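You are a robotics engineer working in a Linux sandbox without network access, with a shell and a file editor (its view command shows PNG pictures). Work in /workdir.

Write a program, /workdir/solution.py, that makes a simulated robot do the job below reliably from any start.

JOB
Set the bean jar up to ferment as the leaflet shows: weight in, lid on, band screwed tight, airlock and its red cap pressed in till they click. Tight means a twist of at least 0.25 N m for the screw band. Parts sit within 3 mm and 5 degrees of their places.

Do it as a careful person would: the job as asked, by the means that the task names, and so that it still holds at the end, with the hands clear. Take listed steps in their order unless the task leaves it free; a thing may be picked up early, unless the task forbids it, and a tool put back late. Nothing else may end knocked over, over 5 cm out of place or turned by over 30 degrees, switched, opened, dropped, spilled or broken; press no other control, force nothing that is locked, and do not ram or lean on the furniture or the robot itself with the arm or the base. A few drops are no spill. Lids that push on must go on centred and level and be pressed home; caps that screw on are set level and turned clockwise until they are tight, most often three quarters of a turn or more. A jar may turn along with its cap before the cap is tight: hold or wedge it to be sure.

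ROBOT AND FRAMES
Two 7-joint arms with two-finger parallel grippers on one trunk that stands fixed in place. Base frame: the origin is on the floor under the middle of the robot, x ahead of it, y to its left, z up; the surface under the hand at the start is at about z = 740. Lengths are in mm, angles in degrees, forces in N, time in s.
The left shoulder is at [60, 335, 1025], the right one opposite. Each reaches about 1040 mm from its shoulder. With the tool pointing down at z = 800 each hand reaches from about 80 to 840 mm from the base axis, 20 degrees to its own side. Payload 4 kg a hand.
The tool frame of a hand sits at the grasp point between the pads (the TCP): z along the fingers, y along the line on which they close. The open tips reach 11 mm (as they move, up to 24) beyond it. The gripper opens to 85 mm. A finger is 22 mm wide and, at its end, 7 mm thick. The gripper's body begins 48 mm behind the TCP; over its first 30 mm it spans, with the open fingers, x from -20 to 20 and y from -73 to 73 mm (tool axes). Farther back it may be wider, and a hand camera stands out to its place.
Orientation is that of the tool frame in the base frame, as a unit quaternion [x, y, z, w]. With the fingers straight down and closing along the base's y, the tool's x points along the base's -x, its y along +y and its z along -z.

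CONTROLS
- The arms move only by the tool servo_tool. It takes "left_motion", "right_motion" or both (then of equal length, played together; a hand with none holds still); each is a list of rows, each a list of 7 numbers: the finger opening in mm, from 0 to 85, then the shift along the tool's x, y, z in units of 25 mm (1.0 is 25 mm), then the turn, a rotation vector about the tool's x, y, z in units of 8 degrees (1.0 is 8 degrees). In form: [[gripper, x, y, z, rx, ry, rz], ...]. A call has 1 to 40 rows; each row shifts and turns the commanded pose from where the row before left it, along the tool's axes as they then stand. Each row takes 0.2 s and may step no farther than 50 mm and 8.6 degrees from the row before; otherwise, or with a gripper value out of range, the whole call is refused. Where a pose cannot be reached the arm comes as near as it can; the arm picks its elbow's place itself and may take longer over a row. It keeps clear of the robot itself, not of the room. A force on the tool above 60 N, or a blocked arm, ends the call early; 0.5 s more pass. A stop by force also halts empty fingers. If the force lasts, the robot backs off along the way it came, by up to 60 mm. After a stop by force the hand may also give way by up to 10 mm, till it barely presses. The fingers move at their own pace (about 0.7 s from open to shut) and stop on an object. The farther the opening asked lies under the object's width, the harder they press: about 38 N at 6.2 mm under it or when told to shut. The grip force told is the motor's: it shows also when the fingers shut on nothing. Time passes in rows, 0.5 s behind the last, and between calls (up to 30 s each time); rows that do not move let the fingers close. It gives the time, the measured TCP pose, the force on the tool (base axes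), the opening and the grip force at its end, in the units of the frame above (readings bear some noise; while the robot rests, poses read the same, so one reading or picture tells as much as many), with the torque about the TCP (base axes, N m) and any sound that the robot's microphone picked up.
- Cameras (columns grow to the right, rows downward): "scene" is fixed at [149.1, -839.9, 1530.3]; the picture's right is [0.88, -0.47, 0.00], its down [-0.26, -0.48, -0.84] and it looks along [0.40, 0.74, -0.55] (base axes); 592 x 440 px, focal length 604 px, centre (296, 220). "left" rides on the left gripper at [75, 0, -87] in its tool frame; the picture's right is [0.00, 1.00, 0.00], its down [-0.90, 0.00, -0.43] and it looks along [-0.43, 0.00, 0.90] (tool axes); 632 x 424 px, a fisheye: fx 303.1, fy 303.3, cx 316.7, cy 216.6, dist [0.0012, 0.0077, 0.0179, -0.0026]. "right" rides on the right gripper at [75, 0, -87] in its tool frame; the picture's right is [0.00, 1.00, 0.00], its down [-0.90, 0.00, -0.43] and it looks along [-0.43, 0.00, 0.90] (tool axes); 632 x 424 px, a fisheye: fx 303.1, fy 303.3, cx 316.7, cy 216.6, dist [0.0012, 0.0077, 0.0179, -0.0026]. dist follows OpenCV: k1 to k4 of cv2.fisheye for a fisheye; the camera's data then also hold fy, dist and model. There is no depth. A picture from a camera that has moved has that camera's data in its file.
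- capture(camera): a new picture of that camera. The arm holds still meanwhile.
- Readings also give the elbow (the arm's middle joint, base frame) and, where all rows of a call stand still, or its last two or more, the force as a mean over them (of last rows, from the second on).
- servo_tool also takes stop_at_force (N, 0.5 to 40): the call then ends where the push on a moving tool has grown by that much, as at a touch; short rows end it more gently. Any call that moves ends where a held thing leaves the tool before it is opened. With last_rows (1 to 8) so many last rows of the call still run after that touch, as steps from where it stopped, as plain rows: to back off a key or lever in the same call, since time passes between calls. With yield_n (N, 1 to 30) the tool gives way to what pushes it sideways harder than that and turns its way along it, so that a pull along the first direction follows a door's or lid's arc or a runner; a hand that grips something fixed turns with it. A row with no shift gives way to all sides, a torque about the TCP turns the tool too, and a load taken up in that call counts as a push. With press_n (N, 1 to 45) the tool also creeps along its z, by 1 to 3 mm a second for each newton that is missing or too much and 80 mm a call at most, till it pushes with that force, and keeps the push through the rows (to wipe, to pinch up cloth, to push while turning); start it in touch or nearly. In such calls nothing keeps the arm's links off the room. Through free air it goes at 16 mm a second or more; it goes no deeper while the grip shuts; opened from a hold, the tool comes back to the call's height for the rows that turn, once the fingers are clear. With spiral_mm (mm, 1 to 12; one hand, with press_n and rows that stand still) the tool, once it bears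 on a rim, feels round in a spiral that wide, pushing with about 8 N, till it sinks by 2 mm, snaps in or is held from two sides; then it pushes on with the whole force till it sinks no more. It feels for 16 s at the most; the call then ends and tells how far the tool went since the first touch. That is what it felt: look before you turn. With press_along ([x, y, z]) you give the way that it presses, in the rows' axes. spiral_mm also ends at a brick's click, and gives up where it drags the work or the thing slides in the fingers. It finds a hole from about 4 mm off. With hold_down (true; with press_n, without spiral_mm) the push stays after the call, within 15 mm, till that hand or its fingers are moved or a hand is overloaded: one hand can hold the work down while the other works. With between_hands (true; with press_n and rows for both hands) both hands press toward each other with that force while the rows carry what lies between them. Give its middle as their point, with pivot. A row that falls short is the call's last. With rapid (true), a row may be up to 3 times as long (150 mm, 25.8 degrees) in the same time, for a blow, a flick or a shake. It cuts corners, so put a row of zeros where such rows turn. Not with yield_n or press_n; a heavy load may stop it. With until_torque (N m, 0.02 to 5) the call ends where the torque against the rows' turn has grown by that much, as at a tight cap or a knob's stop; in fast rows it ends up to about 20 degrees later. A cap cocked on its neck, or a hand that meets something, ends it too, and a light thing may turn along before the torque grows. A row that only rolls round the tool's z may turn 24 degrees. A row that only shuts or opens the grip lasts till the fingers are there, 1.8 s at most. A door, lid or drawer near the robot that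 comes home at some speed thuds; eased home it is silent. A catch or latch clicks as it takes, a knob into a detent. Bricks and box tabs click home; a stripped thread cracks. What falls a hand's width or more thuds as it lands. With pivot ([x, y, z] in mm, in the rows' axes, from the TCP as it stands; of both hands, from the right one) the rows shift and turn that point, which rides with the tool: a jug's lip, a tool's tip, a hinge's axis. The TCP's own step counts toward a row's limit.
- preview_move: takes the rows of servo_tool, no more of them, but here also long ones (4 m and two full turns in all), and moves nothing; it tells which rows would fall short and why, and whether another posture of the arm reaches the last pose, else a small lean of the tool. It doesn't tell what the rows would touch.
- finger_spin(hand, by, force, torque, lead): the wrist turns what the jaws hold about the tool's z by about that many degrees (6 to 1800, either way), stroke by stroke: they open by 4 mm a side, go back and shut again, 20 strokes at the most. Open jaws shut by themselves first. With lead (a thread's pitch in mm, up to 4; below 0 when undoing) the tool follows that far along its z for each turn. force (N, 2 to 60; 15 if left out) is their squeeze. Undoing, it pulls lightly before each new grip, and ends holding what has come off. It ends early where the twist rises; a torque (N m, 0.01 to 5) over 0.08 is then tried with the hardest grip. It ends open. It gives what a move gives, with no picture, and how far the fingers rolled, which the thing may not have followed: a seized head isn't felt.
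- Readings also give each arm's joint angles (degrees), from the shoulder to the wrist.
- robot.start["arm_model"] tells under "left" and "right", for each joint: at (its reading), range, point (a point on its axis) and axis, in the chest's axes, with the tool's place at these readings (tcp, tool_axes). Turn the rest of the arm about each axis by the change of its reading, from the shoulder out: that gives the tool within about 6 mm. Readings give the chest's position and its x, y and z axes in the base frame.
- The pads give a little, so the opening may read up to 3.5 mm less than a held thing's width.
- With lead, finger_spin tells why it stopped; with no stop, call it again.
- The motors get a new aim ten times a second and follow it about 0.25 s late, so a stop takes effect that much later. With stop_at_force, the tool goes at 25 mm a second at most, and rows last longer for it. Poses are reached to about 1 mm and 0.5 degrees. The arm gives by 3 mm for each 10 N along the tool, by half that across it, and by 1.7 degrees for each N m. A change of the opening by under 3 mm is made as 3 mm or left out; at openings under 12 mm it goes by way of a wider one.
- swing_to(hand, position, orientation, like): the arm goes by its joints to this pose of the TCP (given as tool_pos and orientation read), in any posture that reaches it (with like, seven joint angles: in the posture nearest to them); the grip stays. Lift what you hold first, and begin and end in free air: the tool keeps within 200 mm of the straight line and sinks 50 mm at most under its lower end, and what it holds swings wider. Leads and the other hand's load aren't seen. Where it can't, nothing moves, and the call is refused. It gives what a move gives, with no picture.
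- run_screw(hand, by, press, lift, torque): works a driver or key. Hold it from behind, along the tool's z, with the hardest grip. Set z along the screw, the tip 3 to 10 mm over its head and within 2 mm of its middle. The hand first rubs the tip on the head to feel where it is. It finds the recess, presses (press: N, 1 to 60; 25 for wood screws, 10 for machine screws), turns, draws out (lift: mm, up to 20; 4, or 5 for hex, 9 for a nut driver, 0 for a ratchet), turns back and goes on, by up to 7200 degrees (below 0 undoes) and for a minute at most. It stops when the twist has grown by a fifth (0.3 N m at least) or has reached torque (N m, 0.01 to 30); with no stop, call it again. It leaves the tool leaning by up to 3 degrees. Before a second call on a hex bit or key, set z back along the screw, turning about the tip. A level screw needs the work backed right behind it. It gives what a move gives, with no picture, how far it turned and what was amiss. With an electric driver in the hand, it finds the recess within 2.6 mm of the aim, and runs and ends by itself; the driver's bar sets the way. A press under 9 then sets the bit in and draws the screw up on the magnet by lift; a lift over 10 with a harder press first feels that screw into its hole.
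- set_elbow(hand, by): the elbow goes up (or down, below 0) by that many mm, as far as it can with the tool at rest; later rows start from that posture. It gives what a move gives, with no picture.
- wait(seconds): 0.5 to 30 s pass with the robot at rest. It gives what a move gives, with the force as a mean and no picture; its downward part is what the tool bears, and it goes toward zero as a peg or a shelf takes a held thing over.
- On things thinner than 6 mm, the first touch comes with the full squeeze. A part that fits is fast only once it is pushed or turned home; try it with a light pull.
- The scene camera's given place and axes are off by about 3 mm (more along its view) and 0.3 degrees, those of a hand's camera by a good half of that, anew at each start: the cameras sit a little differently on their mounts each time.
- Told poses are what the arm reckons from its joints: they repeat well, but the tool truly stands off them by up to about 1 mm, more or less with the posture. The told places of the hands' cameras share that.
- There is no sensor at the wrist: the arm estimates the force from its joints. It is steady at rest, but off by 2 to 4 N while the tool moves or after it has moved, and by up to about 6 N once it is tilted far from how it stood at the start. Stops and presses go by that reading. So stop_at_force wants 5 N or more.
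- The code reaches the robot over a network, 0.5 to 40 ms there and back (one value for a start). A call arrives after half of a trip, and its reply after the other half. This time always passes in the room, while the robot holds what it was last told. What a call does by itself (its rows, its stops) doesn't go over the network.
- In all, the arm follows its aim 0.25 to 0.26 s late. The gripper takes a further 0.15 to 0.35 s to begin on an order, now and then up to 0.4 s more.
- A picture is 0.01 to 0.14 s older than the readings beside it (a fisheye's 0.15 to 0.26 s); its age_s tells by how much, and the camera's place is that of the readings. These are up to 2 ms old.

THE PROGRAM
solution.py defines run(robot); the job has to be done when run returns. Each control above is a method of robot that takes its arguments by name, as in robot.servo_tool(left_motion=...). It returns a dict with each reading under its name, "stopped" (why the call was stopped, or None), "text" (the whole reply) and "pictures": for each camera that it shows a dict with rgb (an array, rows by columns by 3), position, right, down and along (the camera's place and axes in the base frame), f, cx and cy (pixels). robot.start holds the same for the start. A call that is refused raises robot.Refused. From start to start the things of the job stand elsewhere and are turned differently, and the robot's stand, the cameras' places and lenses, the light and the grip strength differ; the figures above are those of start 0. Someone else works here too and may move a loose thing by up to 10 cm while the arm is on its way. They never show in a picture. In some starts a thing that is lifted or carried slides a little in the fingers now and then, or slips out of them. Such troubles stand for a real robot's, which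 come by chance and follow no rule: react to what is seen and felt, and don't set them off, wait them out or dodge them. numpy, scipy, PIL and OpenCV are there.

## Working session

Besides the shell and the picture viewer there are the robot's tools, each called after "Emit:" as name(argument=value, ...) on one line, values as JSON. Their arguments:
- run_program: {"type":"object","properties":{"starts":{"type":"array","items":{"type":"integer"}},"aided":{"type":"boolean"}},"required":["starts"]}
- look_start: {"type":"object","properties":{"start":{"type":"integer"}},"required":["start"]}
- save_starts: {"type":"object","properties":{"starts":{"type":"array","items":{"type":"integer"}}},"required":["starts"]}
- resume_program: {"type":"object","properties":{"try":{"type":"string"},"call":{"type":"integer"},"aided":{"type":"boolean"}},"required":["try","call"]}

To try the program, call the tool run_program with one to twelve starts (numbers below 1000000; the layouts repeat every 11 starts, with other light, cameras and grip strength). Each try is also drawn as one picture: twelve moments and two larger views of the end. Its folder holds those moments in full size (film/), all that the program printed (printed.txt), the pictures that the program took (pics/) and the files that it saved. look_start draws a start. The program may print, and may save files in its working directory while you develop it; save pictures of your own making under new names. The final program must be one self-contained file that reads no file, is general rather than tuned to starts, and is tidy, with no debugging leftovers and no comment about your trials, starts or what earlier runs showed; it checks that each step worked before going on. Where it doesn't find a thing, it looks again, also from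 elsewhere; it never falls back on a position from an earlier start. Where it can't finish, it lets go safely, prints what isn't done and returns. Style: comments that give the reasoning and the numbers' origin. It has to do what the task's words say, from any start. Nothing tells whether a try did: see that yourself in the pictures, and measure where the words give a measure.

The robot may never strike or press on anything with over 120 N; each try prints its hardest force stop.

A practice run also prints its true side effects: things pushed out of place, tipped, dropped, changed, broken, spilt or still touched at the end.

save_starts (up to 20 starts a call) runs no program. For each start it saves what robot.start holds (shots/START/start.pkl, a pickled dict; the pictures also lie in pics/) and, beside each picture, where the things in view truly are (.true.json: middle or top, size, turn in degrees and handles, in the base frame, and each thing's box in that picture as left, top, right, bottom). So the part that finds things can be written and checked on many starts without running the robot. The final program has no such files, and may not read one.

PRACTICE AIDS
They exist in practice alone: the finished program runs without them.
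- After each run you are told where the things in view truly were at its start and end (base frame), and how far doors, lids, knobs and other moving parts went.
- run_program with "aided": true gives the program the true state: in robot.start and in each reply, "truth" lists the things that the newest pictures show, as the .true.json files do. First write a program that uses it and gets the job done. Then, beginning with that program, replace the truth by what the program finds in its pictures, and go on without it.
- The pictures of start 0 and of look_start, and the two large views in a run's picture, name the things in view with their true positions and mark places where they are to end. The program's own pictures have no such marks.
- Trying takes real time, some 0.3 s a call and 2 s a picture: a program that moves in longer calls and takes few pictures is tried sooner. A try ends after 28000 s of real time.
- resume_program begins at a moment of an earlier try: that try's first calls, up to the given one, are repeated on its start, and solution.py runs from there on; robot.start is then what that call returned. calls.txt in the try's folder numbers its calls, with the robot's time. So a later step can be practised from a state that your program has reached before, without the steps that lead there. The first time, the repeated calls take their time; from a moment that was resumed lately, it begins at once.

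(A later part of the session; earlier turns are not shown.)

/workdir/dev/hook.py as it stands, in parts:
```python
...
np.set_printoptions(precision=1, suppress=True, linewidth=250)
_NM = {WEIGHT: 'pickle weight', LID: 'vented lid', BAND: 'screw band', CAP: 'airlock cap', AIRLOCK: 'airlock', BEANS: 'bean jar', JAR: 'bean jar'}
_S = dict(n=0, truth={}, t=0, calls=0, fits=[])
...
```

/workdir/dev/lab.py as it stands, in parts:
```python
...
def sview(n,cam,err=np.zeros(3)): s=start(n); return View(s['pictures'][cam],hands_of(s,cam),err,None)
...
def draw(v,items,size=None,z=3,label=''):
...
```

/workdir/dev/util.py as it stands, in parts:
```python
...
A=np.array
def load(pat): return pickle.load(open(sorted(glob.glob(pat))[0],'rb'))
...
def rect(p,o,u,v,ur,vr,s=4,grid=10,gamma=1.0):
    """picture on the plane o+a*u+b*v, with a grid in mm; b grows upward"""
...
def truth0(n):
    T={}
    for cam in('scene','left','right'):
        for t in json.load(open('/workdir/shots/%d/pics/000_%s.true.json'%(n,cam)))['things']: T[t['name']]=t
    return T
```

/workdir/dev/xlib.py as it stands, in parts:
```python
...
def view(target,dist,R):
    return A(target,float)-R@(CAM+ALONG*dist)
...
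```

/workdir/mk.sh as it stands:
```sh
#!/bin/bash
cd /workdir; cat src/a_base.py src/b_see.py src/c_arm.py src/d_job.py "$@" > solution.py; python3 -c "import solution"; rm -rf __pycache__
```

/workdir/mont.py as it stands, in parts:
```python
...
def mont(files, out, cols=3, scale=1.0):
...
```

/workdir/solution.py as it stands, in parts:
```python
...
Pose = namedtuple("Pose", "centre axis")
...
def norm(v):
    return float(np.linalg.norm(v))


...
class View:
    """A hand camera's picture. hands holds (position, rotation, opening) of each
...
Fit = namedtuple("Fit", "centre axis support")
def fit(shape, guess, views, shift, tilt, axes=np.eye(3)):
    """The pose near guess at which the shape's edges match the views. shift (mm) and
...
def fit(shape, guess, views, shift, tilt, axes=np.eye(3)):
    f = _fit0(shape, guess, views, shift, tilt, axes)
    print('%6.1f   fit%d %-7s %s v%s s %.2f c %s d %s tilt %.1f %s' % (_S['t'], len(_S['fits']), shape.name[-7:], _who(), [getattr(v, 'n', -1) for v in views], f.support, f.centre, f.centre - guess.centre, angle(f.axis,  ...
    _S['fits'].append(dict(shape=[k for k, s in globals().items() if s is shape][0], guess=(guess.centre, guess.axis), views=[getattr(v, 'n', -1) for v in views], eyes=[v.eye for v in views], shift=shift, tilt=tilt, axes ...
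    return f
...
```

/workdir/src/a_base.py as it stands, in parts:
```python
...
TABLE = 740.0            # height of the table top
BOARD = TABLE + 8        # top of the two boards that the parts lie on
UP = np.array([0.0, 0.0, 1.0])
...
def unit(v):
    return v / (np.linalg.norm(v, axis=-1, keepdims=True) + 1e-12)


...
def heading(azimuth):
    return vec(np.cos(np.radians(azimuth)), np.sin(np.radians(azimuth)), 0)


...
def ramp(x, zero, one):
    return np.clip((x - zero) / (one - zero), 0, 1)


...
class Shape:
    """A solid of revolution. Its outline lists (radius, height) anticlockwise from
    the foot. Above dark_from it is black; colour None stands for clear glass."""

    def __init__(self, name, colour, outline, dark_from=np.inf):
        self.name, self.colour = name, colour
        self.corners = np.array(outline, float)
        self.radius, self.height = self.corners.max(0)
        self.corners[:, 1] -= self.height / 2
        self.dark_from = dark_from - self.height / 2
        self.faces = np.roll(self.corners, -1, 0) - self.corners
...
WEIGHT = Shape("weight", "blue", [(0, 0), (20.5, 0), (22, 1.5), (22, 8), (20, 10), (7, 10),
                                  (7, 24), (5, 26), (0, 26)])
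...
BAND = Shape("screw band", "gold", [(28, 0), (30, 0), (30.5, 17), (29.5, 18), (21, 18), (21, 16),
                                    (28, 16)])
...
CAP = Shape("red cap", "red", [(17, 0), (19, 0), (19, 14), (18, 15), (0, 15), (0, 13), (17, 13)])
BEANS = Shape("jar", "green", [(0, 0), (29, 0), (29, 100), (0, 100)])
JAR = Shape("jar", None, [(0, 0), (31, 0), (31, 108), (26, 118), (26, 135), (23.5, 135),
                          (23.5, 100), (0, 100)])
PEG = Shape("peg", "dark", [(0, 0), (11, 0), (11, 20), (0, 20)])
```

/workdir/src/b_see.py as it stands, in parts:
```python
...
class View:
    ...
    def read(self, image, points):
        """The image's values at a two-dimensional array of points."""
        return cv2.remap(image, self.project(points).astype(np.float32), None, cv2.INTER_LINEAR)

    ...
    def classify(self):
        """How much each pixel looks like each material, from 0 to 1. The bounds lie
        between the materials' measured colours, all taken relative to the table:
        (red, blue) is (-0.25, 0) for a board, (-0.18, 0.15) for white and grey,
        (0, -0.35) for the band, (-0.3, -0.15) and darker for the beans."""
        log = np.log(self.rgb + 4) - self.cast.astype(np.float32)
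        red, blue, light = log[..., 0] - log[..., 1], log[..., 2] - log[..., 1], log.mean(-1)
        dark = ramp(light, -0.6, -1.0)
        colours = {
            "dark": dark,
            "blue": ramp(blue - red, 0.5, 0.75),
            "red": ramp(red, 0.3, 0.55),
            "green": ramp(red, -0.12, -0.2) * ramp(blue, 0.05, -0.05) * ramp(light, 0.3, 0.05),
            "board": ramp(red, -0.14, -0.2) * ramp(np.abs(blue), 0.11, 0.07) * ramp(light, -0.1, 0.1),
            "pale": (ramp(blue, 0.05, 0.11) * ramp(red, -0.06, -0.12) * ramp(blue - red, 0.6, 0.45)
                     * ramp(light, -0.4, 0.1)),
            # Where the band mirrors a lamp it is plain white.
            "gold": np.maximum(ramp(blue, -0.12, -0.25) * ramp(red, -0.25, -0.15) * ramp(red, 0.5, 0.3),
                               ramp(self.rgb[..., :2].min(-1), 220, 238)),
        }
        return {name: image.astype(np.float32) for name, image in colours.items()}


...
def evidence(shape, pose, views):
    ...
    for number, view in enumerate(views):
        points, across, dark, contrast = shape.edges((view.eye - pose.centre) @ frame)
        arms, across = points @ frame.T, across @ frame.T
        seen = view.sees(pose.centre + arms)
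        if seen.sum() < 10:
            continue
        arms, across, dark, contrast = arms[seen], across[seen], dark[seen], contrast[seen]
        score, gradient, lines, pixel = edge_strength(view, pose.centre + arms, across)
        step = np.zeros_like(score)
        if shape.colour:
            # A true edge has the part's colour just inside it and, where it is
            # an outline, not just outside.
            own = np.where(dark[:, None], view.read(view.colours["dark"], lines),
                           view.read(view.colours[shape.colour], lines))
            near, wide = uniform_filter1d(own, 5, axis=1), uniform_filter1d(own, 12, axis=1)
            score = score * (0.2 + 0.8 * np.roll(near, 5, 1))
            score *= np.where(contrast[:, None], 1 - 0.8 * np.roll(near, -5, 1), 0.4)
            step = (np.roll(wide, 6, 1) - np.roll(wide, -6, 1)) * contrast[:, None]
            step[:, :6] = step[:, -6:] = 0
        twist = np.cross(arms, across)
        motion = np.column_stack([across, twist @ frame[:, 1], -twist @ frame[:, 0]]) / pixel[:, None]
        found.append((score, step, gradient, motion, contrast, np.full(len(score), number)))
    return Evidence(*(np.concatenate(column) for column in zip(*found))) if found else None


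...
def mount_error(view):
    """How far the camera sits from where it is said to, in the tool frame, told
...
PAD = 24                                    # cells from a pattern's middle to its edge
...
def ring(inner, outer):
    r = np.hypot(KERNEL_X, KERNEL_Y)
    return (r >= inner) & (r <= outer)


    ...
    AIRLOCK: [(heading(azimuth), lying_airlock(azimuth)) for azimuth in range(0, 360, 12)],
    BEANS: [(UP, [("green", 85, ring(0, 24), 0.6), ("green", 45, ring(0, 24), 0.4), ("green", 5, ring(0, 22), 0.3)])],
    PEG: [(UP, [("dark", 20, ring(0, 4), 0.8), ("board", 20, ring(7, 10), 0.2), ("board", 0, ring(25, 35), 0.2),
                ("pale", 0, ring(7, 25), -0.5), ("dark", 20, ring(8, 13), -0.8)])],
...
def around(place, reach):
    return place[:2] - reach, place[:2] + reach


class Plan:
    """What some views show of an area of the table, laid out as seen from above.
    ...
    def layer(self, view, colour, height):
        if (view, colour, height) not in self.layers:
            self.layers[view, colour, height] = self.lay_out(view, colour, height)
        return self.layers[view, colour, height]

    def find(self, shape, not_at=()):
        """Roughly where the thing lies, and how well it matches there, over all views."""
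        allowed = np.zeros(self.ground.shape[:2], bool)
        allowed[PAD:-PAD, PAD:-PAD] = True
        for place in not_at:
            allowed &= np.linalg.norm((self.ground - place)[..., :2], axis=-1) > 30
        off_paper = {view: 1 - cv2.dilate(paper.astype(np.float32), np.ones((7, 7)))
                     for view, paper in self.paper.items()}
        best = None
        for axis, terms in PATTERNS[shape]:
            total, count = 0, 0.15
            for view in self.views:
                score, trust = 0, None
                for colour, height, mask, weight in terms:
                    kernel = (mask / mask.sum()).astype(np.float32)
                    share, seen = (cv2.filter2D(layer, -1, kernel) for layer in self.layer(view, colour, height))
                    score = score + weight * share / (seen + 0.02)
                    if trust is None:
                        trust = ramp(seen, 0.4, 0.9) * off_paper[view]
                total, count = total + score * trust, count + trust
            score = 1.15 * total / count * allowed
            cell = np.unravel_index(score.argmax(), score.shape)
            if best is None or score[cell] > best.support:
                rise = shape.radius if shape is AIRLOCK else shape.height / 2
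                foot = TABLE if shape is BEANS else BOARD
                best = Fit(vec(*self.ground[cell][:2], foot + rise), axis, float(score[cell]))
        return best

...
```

Emit:
run_program(starts=[9], aided=true)

```text
start 9: the program ran to its end; ended at 85 s after 46 calls; force stops 0; side effects: ferment jar is still touched; picture: runs/018_start9/film.png
truly, at the start (base frame, mm): bean jar middle [690.0, -15.0, 807.0], turned -83.0 degrees; pickle weight middle [704.0, 149.0, 761.0], turned -20.0 degrees; vented lid middle [732.0, 269.0, 759.0], turned 105.0 degrees; screw band middle [604.0, 129.0, 757.0], turned -35.0 degrees; airlock middle [575.0, -249.0, 764.0], turned 36.0 degrees; airlock cap middle [662.0, -168.0, 755.0], turned -97.0 degrees; pale green peg board middle [681.0, -252.0, 754.0], turned -97.0 degrees; pale green board middle [664.0, 195.0, 744.0], turned -78.0 degrees
truly, at the end (base frame, mm): bean jar middle [476.0, -31.0, 808.0], turned -80.0 degrees; pickle weight middle [704.0, 149.0, 761.0], turned -20.0 degrees; vented lid middle [732.0, 269.0, 759.0], turned 105.0 degrees; screw band middle [604.0, 129.0, 757.0], turned -35.0 degrees; airlock middle [575.0, -249.0, 764.0], turned 36.0 degrees; airlock cap middle [662.0, -168.0, 755.0], turned -97.0 degrees; pale green board middle [664.0, 195.0, 744.0], turned -78.0 degrees; pale green peg board middle [681.0, -252.0, 754.0], turned -97.0 degrees
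jar<fetch_jar v[2, 3] s 0.92 c [691.1 -14.8 808. ] d [10.7 -8.6  0.5] tilt 0.2 err [1.1 0.2 1. ] tt 0
  43.5 #16 r swing_to swing<travel<take_jar pos [ 470.  -350.3  949.8] F [ 4.7  1.8 -0.5] w 85.2 J [-57, 58, -16, 108, 120, -85, -19] |  |  
  50.1   find jar     sight_jar<close_on_jar s 1.08 c [696.1   2.7 790. ] err [  6.1  17.7 -17. ] tt 0
  50.1   fit2 jar     sight_jar<close_on_jar<take_jar v[4] s 0.36 c [693.8   5.3 790. ] d [-2.3  2.6 -0. ] tilt 0.0 err [  3.8  20.3 -17. ] tt 0
  50.1   fit3 jar     sight_jar<close_on_jar<take_jar v[4] s 0.68 c [694.2  -2.1 807.1] d [ 0.4 -7.4 -0.4] tilt 0.1 err [ 4.2 12.9  0.1] tt 0
  54.2   fit4 jar     sight_jar<close_on_jar<take_jar v[5] s 0.59 c [693.3  -6.  806.8] d [-0.8 -3.9 -0.7] tilt 0.1 err [ 3.3  9.  -0.2] tt 0
  63.1 #27 r servo_tool carry_jar<fetch_jar<run pos [479.7 -40.7 835.1] F [ 2.1  0.6 -0.5] w 60.8 J [-17, 64, -25, 128, 66, -54, 18] | stopped in row 8 (right hand): the force on the tool changed by as much as was asked; the  |  
  70.3   find jar     sight_jar<close_on_jar s 1.02 c [484.4 -26.4 790. ] err [  7.4  23.6 -17. ] tt 0
  70.3   fit5 jar     sight_jar<close_on_jar<take_jar v[6] s 0.38 c [486.1  -8.6 790. ] d [ 1.7 17.8  0. ] tilt 0.0 err [  9.1  41.4 -17. ] tt 0
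  70.3   fit6 jar     sight_jar<close_on_jar<take_jar v[6] s 0.67 c [485.2  -8.2 808. ] d [-0.9  0.4  0.5] tilt 0.1 err [ 8.2 41.8  1. ] tt 0
  75.3   fit7 jar     sight_jar<close_on_jar<take_jar v[7] s 0.59 c [486.5 -12.8 807.3] d [ 1.3 -4.6 -0.2] tilt 0.0 err [ 4.5 23.2  0.3] tt 0
  78.0   fit8 jar     sight_jar<measure_mouth<hold_jar v[8] s 0.61 c [478.1 -17.  804.1] d [-4.7 -5.6 -3.4] tilt 0.0 err [ 2.1 14.  -3.9] tt 0
  84.8   fit9 jar     sight_jar<measure_mouth<hold_jar v[9, 10] s 0.42 c [483.6 -20.  806.6] d [ 0.8 -8.6 -0.9] tilt 0.0 err [ 7.6 11.  -1.4] tt 0
  84.8 #46 TROUBLE sight_jar<measure_mouth<hold_jar: the jar is not where it was
Traceback (most recent call last):
  File "solution.py", line 1455, in run
    try: _run0(robot)
         ~~~~~^^^^^^^
  File "solution.py", line 1386, in run
    job.hold_jar()
    ~~~~~~~~~~~~^^
  File "solution.py", line 1223, in hold_jar
    self.measure_mouth()
    ~~~~~~~~~~~~~~~~~~^^
  File "solution.py", line 1231, in measure_mouth
    self.jar = self.sight_jar(views, 0)
               ~~~~~~~~~~~~~~^^^^^^^^^^
  File "solution.py", line 1147, in sight_jar
    raise Trouble("the jar is not where it was")
<run_path>.Trouble: the jar is not where it was

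END t 85 calls 46 pics 11
```

```bash
cd /workdir && wc -l solution.py && cat >> dev/lab.py <<'E'
def rdir(r): return sorted(glob.glob('/workdir/runs/%03d_*'%r))[0]
def rview(r,n):
    d=pickle.load(open(rdir(r)+'/v%03d.pkl'%n,'rb')); d['pic']['rgb']=cv2.imdecode(d['pic']['rgb'],1)
    v=View(d['pic'],d['hands'],d['mount'],d['cast']); v.truth=d['truth']; v.who=d['who']; v.load=d['load']; v.side=d['side']; v.n=n; return v
def rfits(r): return pickle.load(open(rdir(r)+'/fits.pkl','rb'))
def fviews(r,f):
    V=[rview(r,n) for n in f['views']]
    for v,e in zip(V,f['eyes']): v.eye=e
    return V
E
cat > dev/sf.py <<'E'
# show fits: sf.py [-z size] run:fit run:fit ...   (run:fitR refits with the present code)
from lab import *
args=sys.argv[1:]; size=None; cols=4
if args[0]=='-z': size=int(args[1]); args=args[2:]
if args[0]=='-c': cols=int(args[1]); args=args[2:]
ims=[]
for a in args:
    r,k=a.split(':'); re_=k.endswith('R'); f=rfits(int(r))[int(k.rstrip('R'))]; sh=globals()[f['shape']]; V=fviews(int(r),f)
    p=fit(sh,Pose(*f['guess']),V,f['shift'],f['tilt'],f['axes']) if re_ else Fit(*f['fit'])
    if re_: print(a,p)
    for v in V:
        s=size or int(max(sh.radius*1.5,sh.height*.7)*303/norm(p.centre-v.eye))+8
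        ims.append(cv2.resize(draw(v,[(sh,p)],size=s,z=380/2/s,label='%s v%d s%.2f'%(a,v.n,p.support)),(380,380)))
import os
if os.path.exists('/workdir/view/a.png'): os.remove('/workdir/view/a.png')
mont(ims,'/workdir/view/a.png',cols,1)
E
cd dev; head -22 ../runs/018*/printed.txt | cut -c1-200; python3 sf.py 18:1 18:2 18:3 18:4 18:8 18:9
```

```text
1458 solution.py
  12.6   find jar     survey<run s 1.09 c [690.  -12.5 790. ] 
  12.6   find weight  survey<run s 1.08 c [705.  147.5 761. ] 
  12.6   find lid     survey<run s 1.02 c [732.5 270.  759.5] 
  12.6   find ew band survey<run s 0.81 c [605.  127.5 757. ] 
  12.6   find airlock survey<run s 1.08 c [ 575. -250.  764.] 
  12.6   find red cap survey<run s 1.08 c [ 662.5 -165.   755.5] 
  31.0   find jar     sight_jar<find_jar s 1.12 c [687.5 -15.  790. ] err [ -2.5   0.  -17. ] tt 0
  31.0   fit0 jar     sight_jar<find_jar<fetch_jar v[2, 3] s 0.19 c [680.4  -6.2 790. ] d [-7.1  8.8 -0. ] tilt 0.0 err [ -9.6   8.8 -17. ] tt 0
  31.0   fit1 jar     sight_jar<find_jar<fetch_jar v[2, 3] s 0.92 c [691.1 -14.8 808. ] d [10.7 -8.6  0.5] tilt 0.2 err [1.1 0.2 1. ] tt 0
  43.5 #16 r swing_to swing<travel<take_jar pos [ 470.  -350.3  949.8] F [ 4.7  1.8 -0.5] w 85.2 J [-57, 58, -16, 108, 120, -85, -19] |  |  
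  50.1   find jar     sight_jar<close_on_jar s 1.08 c [696.1   2.7 790. ] err [  6.1  17.7 -17. ] tt 0
  50.1   fit2 jar     sight_jar<close_on_jar<take_jar v[4] s 0.36 c [693.8   5.3 790. ] d [-2.3  2.6 -0. ] tilt 0.0 err [  3.8  20.3 -17. ] tt 0
  50.1   fit3 jar     sight_jar<close_on_jar<take_jar v[4] s 0.68 c [694.2  -2.1 807.1] d [ 0.4 -7.4 -0.4] tilt 0.1 err [ 4.2 12.9  0.1] tt 0
  54.2   fit4 jar     sight_jar<close_on_jar<take_jar v[5] s 0.59 c [693.3  -6.  806.8] d [-0.8 -3.9 -0.7] tilt 0.1 err [ 3.3  9.  -0.2] tt 0
  63.1 #27 r servo_tool carry_jar<fetch_jar<run pos [479.7 -40.7 835.1] F [ 2.1  0.6 -0.5] w 60.8 J [-17, 64, -25, 128, 66, -54, 18] | stopped in row 8 (right hand): the force on the tool changed by a
  70.3   find jar     sight_jar<close_on_jar s 1.02 c [484.4 -26.4 790. ] err [  7.4  23.6 -17. ] tt 0
  70.3   fit5 jar     sight_jar<close_on_jar<take_jar v[6] s 0.38 c [486.1  -8.6 790. ] d [ 1.7 17.8  0. ] tilt 0.0 err [  9.1  41.4 -17. ] tt 0
  70.3   fit6 jar     sight_jar<close_on_jar<take_jar v[6] s 0.67 c [485.2  -8.2 808. ] d [-0.9  0.4  0.5] tilt 0.1 err [ 8.2 41.8  1. ] tt 0
  75.3   fit7 jar     sight_jar<close_on_jar<take_jar v[7] s 0.59 c [486.5 -12.8 807.3] d [ 1.3 -4.6 -0.2] tilt 0.0 err [ 4.5 23.2  0.3] tt 0
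  78.0   fit8 jar     sight_jar<measure_mouth<hold_jar v[8] s 0.61 c [478.1 -17.  804.1] d [-4.7 -5.6 -3.4] tilt 0.0 err [ 2.1 14.  -3.9] tt 0
  84.8   fit9 jar     sight_jar<measure_mouth<hold_jar v[9, 10] s 0.42 c [483.6 -20.  806.6] d [ 0.8 -8.6 -0.9] tilt 0.0 err [ 7.6 11.  -1.4] tt 0
  84.8 #46 TROUBLE sight_jar<measure_mouth<hold_jar: the jar is not where it was
```

View /workdir/view/a.png

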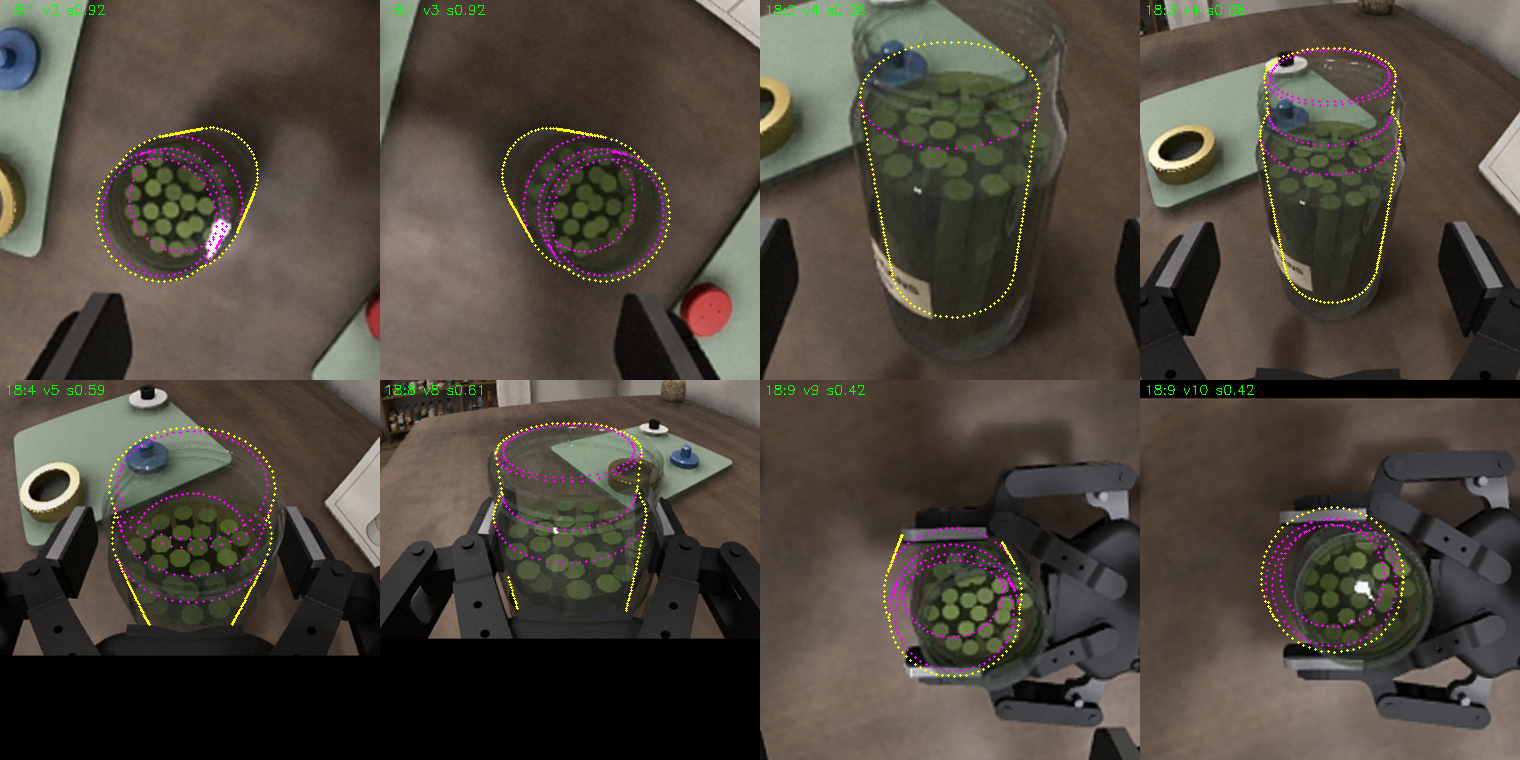

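```bash
cd /workdir/dev && cat > t6.py <<'E'
from lab import *
ims=[]
for n in (4,6,8):
    v=rview(18,n); c=A(v.truth['bean jar']['centre'],float); c[2]=807.5
    f=fit(JAR,Pose(c,UP),[v],(1,1,.5),(.2,.2,.2)); print(n,f,f.centre-c)
    u=unit(np.cross(UP,v.eye-c)); p=dict(v.picture); p['position']=v.eye
    im=rect(p,[c[0],c[1],740],u,UP,(-45,45),(-25,160),s=4,grid=10,gamma=.6)
    for r,h in JAR.corners:
        for s in (1,-1): cv2.circle(im,(int((s*r+45)*4),int((160-h-67.5)*4)),3,(0,0,255),1)
    ims.append(im)
    ims.append(cv2.resize(draw(v,[(JAR,f)],size=150,z=2.4),(740,740))[:,140:600])
import os; os.remove('/workdir/view/a.png')
cv2.imwrite('/workdir/view/a.png',np.hstack([ims[0],ims[1],ims[4],ims[5]]))
E
python3 t6.py
```

```text
4 Fit(centre=array([689.5 , -15.6 , 807.62]), axis=array([ 0., -0.,  1.]), support=0.7956989247311828) [-0.5  -0.6   0.12]
6 Fit(centre=array([476.41, -50.17, 808.  ]), axis=array([ 0., -0.,  1.]), support=0.8415300546448088) [-0.59 -0.17  0.5 ]
8 Fit(centre=array([475.72, -31.83, 808.08]), axis=array([-0., -0.,  1.]), support=0.7373737373737373) [-0.28 -0.83  0.58]
```

View /workdir/view/a.png

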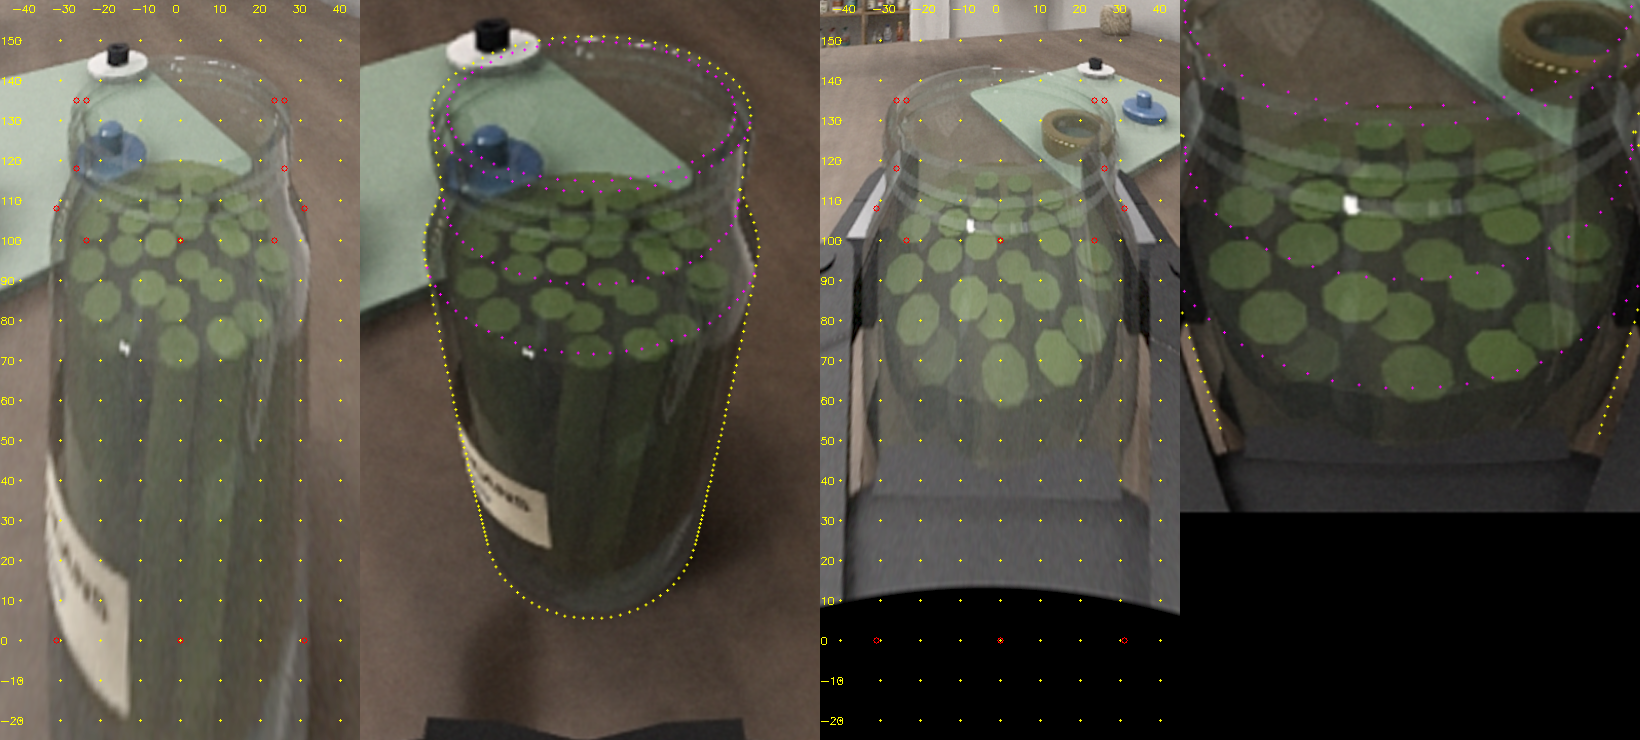

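```bash
cd /workdir/dev && cat > t7.py <<'E'
from lab import *
rows=[]
for n in (2,4,8,9):
    v=rview(18,n); log=np.log(cv2.GaussianBlur(v.rgb,(0,0),.8)+4)-v.cast
    red=log[...,0]-log[...,1]; blue=log[...,2]-log[...,1]
    g=lambda x:cv2.cvtColor((255*np.clip(x,0,1)).astype(np.uint8),cv2.COLOR_GRAY2BGR)
    rows.append(np.hstack([v.picture['rgb'][:,130:500,::-1],g(ramp(red,0.05,-0.35))[:,130:500],g(ramp(blue,.2,-.4))[:,130:500],g(v.colours['green'])[:,130:500]]))
import os; os.remove('/workdir/view/a.png')
cv2.imwrite('/workdir/view/a.png',cv2.resize(np.vstack(rows),None,fx=.8,fy=.8,interpolation=cv2.INTER_AREA))
E
python3 t7.py
```

```text
(no output)
```

View /workdir/view/a.png

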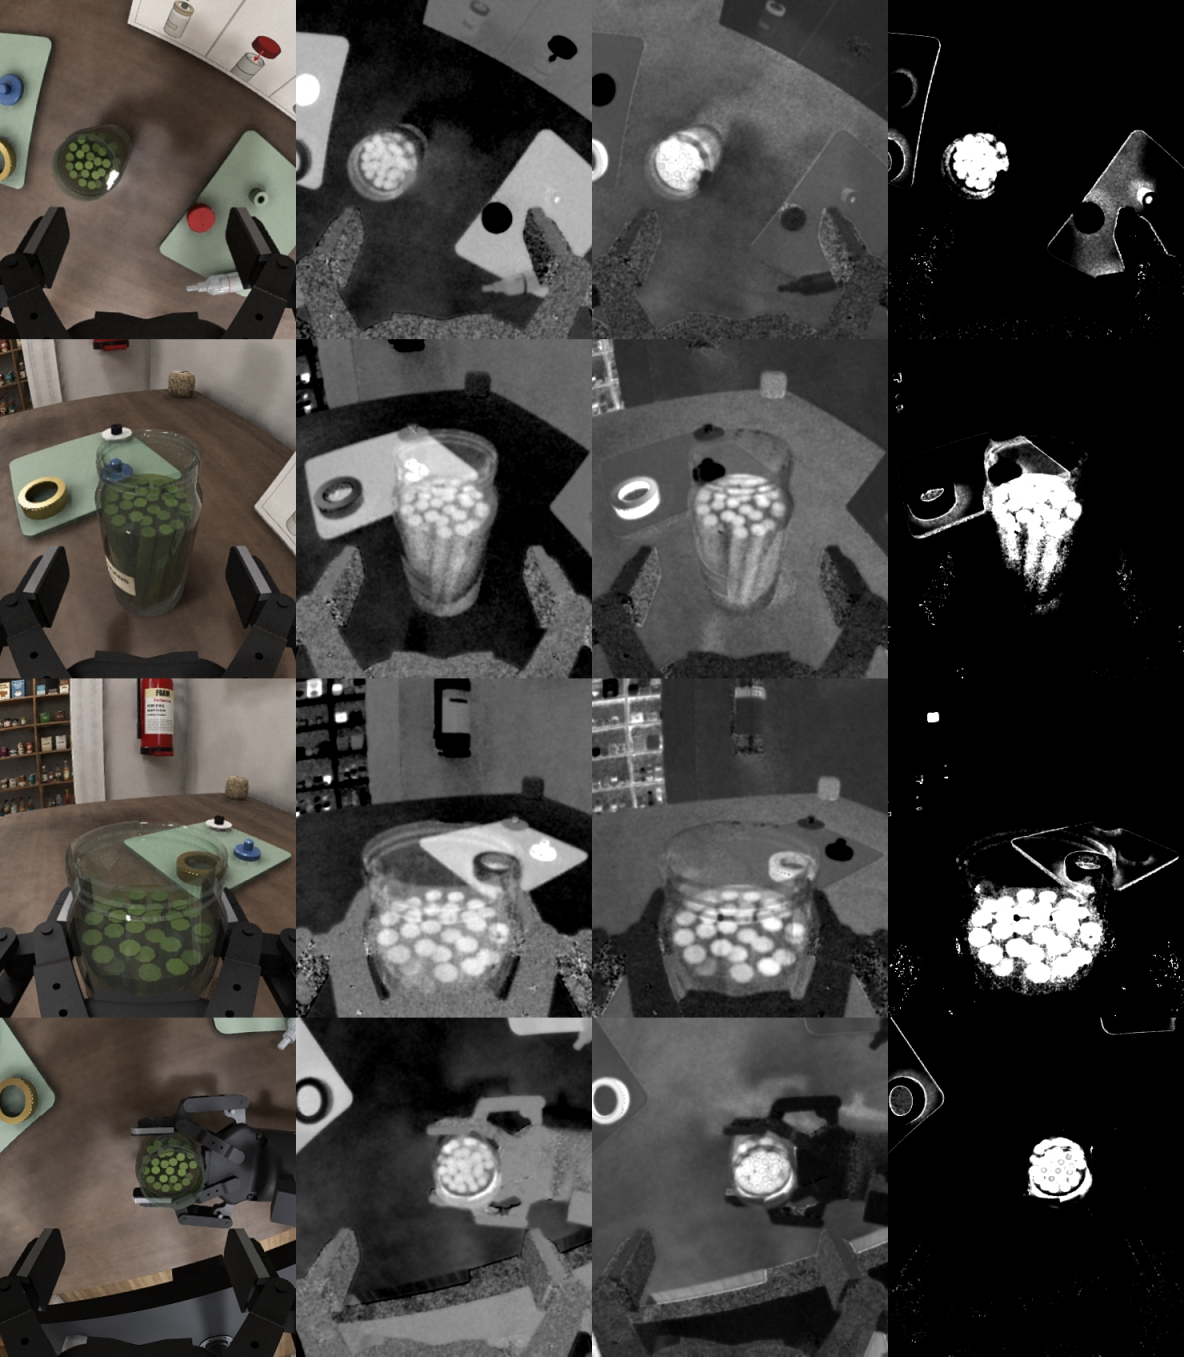

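```bash
cd /workdir && python3 - <<'E'
p='src/b_see.py'; s=open(p).read()
s=s.replace('''            "green": ramp(red, -0.12, -0.2) * ramp(blue, 0.05, -0.05) * ramp(light, 0.3, 0.05),
''','''            "bean": ramp(red, -0.15, -0.25) * ramp(blue, -0.1, -0.22),
            "glass": ramp(red, 0.03, -0.17),
''')
s=s.replace('''(0, -0.35) for the band, (-0.3, -0.15) and darker for the beans."""''','''(0, -0.35) for the band, (-0.3, -0.3) for the beans' cut ends, and the glass
        takes about 0.1 off the red of whatever lies behind it."""''')
s=s.replace('''    BEANS: [(UP, [("green", 85, ring(0, 24), 0.6), ("green", 45, ring(0, 24), 0.4), ("green", 5, ring(0, 22), 0.3)])],
''','''    JAR: [(UP, [("bean", 93, ring(0, 25), 1.2), ("bean", 93, ring(32, 42), -1.2)])],
''')
s=s.replace('''        step = np.zeros_like(score)
        if shape.colour:
            # A true edge has the part's colour just inside it and, where it is
            # an outline, not just outside.
            own = np.where(dark[:, None], view.read(view.colours["dark"], lines),
                           view.read(view.colours[shape.colour], lines))
            near, wide = uniform_filter1d(own, 5, axis=1), uniform_filter1d(own, 12, axis=1)
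            score = score * (0.2 + 0.8 * np.roll(near, 5, 1))
            score *= np.where(contrast[:, None], 1 - 0.8 * np.roll(near, -5, 1), 0.4)
            step = (np.roll(wide, 6, 1) - np.roll(wide, -6, 1)) * contrast[:, None]
            step[:, :6] = step[:, -6:] = 0
''','''        # A true edge has the part's colour just inside it and, where it is
        # an outline, not just outside.
        own = np.where(dark[:, None], view.read(view.colours["dark"], lines),
                       view.read(view.colours[shape.colour], lines))
        near, wide = uniform_filter1d(own, 5, axis=1), uniform_filter1d(own, 12, axis=1)
        score = score * (0.2 + 0.8 * np.roll(near, 5, 1))
        score *= np.where(contrast[:, None], 1 - 0.8 * np.roll(near, -5, 1), 0.4)
        step = (np.roll(wide, 6, 1) - np.roll(wide, -6, 1)) * contrast[:, None]
        step[:, :6] = step[:, -6:] = 0
''')
s=s.replace('''    def find(self, shape, not_at=()):
        """Roughly where the thing lies, and how well it matches there, over all views."""
        allowed = np.zeros(self.ground.shape[:2], bool)
        allowed[PAD:-PAD, PAD:-PAD] = True
        for place in not_at:
            allowed &= np.linalg.norm((self.ground - place)[..., :2], axis=-1) > 30
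''','''    def find(self, shape, raised=0):
        """Roughly where the thing lies, raised by so much over the boards, and how well
        it matches there, over all views."""
        allowed = np.zeros(self.ground.shape[:2], bool)
        allowed[PAD:-PAD, PAD:-PAD] = True
''')
s=s.replace("for layer in self.layer(view, colour, height))\n","for layer in self.layer(view, colour, height + raised))\n")
s=s.replace("foot = TABLE if shape is BEANS else BOARD\n","foot = TABLE if shape is JAR else BOARD + raised\n")
open(p,'w').write(s)
p='src/a_base.py'; s=open(p).read()
s=s.replace('''BEANS = Shape("jar", "green", [(0, 0), (29, 0), (29, 100), (0, 100)])
JAR = Shape("jar", None, [(0, 0), (31, 0), (31, 108), (26, 118), (26, 135), (23.5, 135),
                          (23.5, 100), (0, 100)])''','''JAR = Shape("jar", "glass", [(0, 0), (29, 0), (31, 3), (31, 104), (26, 116), (26, 135), (23.5, 135),
                             (23.5, 100), (0, 100)])''')
s=s.replace('''Above dark_from it is black; colour None stands for clear glass."""''','''Above dark_from it is black."""''')
open(p,'w').write(s)
p='dev/hook.py'; s=open(p).read()
s=s.replace("BEANS: 'bean jar', ","")
open(p,'w').write(s)
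E
cd dev; cat > t6.py <<'E'
from lab import *
ims=[]; rng=np.random.default_rng(1)
for ns in ([2,3],[2],[4],[5],[6],[7],[8],[9],[10],[9,10]):
    V=[rview(18,n) for n in ns]; c=A(V[0].truth['bean jar']['centre'],float); c[2]=807.5
    g=Plan(V,around(c,130)).find(JAR)
    f=fit(JAR,g,V,(3,3,1),(.2,.2,.2))
    bad=[fit(JAR,Pose(c+d,UP),V,(1.5,1.5,.5),(.2,.2,.2)) for d in [20*heading(70),-20*heading(70),40*heading(70),15*heading(160)]]
    print(ns,'find',g.centre-c,round(g.support,2),'fit',f.centre-c,round(f.support,2),'bad',[(round(norm(b.centre-c)),round(b.support,2)) for b in bad])
for n in (0,1,2,6,8,10,11,12):
    V=[sview(n,c) for c in('left','right')]; c=A(truth0(n)['bean jar']['centre'],float); g=Plan(V,around(c,200)).find(JAR); print(n,g.centre-c,round(g.support,2))
E
python3 t6.py
```

```text
[2, 3] find [0. 0. 0.] 0.89 fit [1.2  0.13 0.53] 0.86 bad [(19, 0.07), (18, 0.12), (40, 0.04), (12, 0.21)]
[2] find [0.  2.5 0. ] 0.86 fit [1.16 0.24 0.08] 0.88 bad [(19, 0.13), (18, 0.11), (40, 0.1), (13, 0.41)]
[4] find [0. 0. 0.] 0.76 fit [-0.59 -0.17  0.12] 0.71 bad [(18, 0.46), (18, 0.19), (40, 0.12), (19, 0.17)]
[5] find [-2.5  0.   0. ] 0.68 fit [-0.13 -1.39  0.96] 0.47 bad [(16, 0.22), (18, 0.15), (41, 0.1), (17, 0.15)]
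[6] find [0. 0. 0.] 0.52 fit [-0.68 -0.15  0.49] 0.81 bad [(19, 0.36), (20, 0.35), (40, 0.3), (14, 0.14)]
[7] find [-2.5 -2.5  0. ] 0.69 fit [-0.55  1.23 -0.12] 0.64 bad [(19, 0.28), (16, 0.23), (39, 0.1), (12, 0.19)]
[8] find [ 0.  -2.5  0. ] 0.65 fit [-0.34  1.09  0.05] 0.56 bad [(19, 0.15), (17, 0.11), (39, 0.03), (15, 0.08)]
[9] find [-7.5  2.5  0. ] 0.86 fit [-5.96  3.94 -0.14] 0.62 bad [(18, 0.18), (20, 0.35), (42, 0.15), (12, 0.64)]
[10] find [-5.   2.5  0. ] 0.94 fit [-6.85  1.2   0.16] 0.73 bad [(20, 0.16), (20, 0.18), (37, 0.03), (8, 0.66)]
[9, 10] find [-7.5  2.5  0. ] 0.96 fit [-5.44  3.86 -0.15] 0.58 bad [(19, 0.12), (22, 0.23), (42, 0.12), (12, 0.5)]
0 [-5.  -2.5  0.5] 0.8
1 [ -2.5 -12.5   0.5] 0.16
2 [-2.5  0.   0.5] 0.67
6 [-2.5 -5.   0.5] 0.24
8 [ 0.  -5.   0.5] 0.36
10 [-7.5 -5.   0.5] 0.19
11 [-27.5  40.    0.5] 0.52
12 [ 0.  -2.5  0.5] 0.76
```

```bash
cd /workdir/dev; cat > t8.py <<'E'
from lab import *
ims=[]
for n in (9,10):
    v=rview(18,n); d=pickle.load(open(rdir(18)+'/v%03d.pkl'%n,'rb')); print(d['mount'],v.hands[0][0],v.picture['position'],v.picture['age_s'],v.truth['bean jar'], mount_error(v))
    c=A(v.truth['bean jar']['centre'],float); c[2]=807.5
    ims.append(draw(v,[(JAR,Pose(c,UP))],size=130,z=2.8))
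    for nm,sh in (('screw band',BAND),('pickle weight',WEIGHT),('airlock cap',CAP)):
        if nm in v.truth:
            c=A(v.truth[nm]['centre'],float); f=fit(sh,Pose(c,UP),[v],(5,5,.3),(.5,.5,.5)); print(nm,f.centre-c,f.support)
import os; os.remove('/workdir/view/a.png')
cv2.imwrite('/workdir/view/a.png',np.hstack(ims))
E
python3 t8.py
```

```text
[-0.67  2.19  1.12] [482.7 -11.1 964.9] [ 551.9  -36.3 1052.4] 0.171 {'name': 'bean jar', 'centre': [476.0, -31.0, 808.0], 'size': [62.0, 62.0, 135.0], 'yaw': -80.0, 'tilt': 0, 'foot_top_z': [740.0, 875.0], 'when': 9} [2.98 0.99 0.43]
screw band [-1.85  2.41  0.09] 1.0
pickle weight [-2.52  3.15  0.02] 0.9841269841269841
airlock cap [0. 0. 0.] 0.0
[-0.67  2.19  1.12] [440.4   3.6 964.3] [ 509.5  -21.4 1051.7] 0.182 {'name': 'bean jar', 'centre': [476.0, -31.0, 808.0], 'size': [62.0, 62.0, 135.0], 'yaw': -80.0, 'tilt': 0, 'foot_top_z': [740.0, 875.0], 'when': 10} [3.15 1.12 0.3 ]
screw band [-2.07  2.51  0.1 ] 0.9727891156462585
pickle weight [-2.86  3.    0.  ] 1.0
airlock cap [0. 0. 0.] 0.0
```

View /workdir/view/a.png

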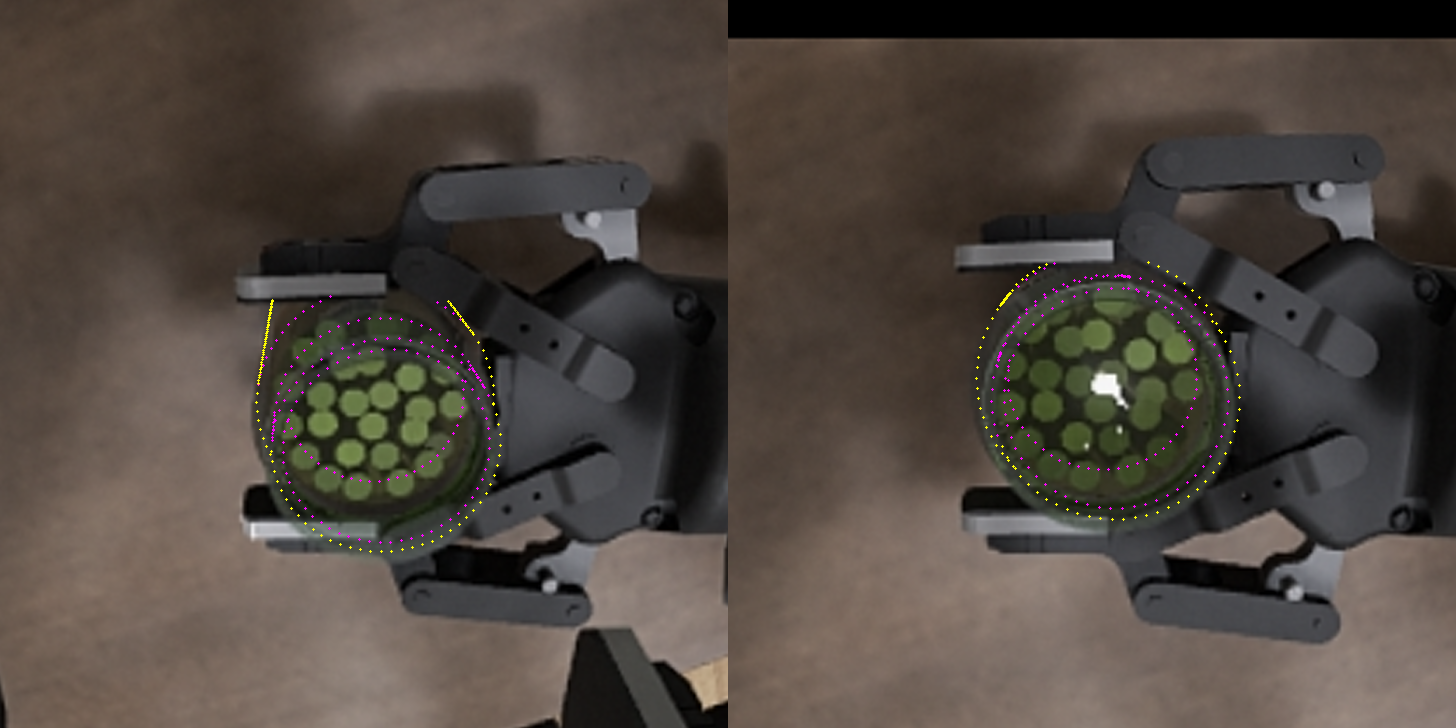

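```bash
cd /workdir/dev; cat > t8.py <<'E'
from lab import *
for c in ('left','right'): v=sview(9,c); print('start',c,mount_error(v),(A(v.picture['position'])-v.hands[0][0])@v.hands[0][1],v.axes@v.hands[0][1],v.hands[0][2])
for n in range(11):
    v=rview(18,n); d=pickle.load(open(rdir(18)+'/v%03d.pkl'%n,'rb')); v=View(v.picture,v.hands,np.zeros(3),v.cast)
    print(n,d['side'],d['mount'],mount_error(v),(A(v.picture['position'])-v.hands[0][0])@v.hands[0][1],v.hands[0][2])
a=sview(9,'left').picture['rgb']; b=rview(18,9).picture['rgb']; c=rview(18,0).picture['rgb']
import os; os.remove('/workdir/view/a.png')
cv2.imwrite('/workdir/view/a.png',cv2.resize(np.vstack([x[230:400,110:520,::-1] for x in (a,b,c)]),None,fx=2.5,fy=2.5))
E
python3 t8.py
```

```text
start left [-0.67  2.19  1.12] [ 76.5   0.8 -87.2] [[ 0.    1.    0.  ]
 [-0.9   0.   -0.43]
 [-0.43  0.    0.9 ]] 85.2
start right [ 0.81  0.75 -1.87] [ 74.6    0.45 -87.1 ] [[ 0.    1.    0.  ]
 [-0.9   0.   -0.43]
 [-0.43 -0.    0.9 ]] 85.2
0 left [0. 0. 0.] [2.11 3.58 2.2 ] [ 73.64  -0.46 -88.38] 85.2
1 right [0. 0. 0.] [-0.25  1.42 -2.16] [ 75.59  -0.2  -86.82] 85.2
2 right [ 0.81  0.85 -1.86] [-0.01  1.16 -1.69] [ 75.59  -0.17 -87.14] 85.2
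3 right [ 0.81  0.85 -1.86] [-0.01  1.13 -1.76] [ 75.57   0.15 -87.04] 85.2
4 right [ 0.81  0.85 -1.86] [ 0.43  1.02 -1.82] [ 75.06   0.15 -87.09] 85.2
5 right [ 0.81  0.85 -1.86] [ 0.25  1.06 -1.64] [ 75.3    0.39 -87.19] 85.2
6 right [ 0.81  0.85 -1.86] [ 0.18  0.71 -1.69] [ 75.1    0.31 -87.2 ] 85.2
7 right [ 0.81  0.85 -1.86] [ 0.41  0.87 -1.8 ] [ 74.9    0.83 -87.04] 85.2
8 right [ 0.81  0.85 -1.86] [ 1.29  0.98 -3.63] [ 75.5    0.45 -86.63] 61.2
9 left [-0.67  2.19  1.12] [2.31 3.17 1.56] [ 73.44  -0.18 -87.67] 85.2
10 left [-0.67  2.19  1.12] [2.48 3.31 1.42] [ 73.28  -0.33 -87.57] 85.2
```

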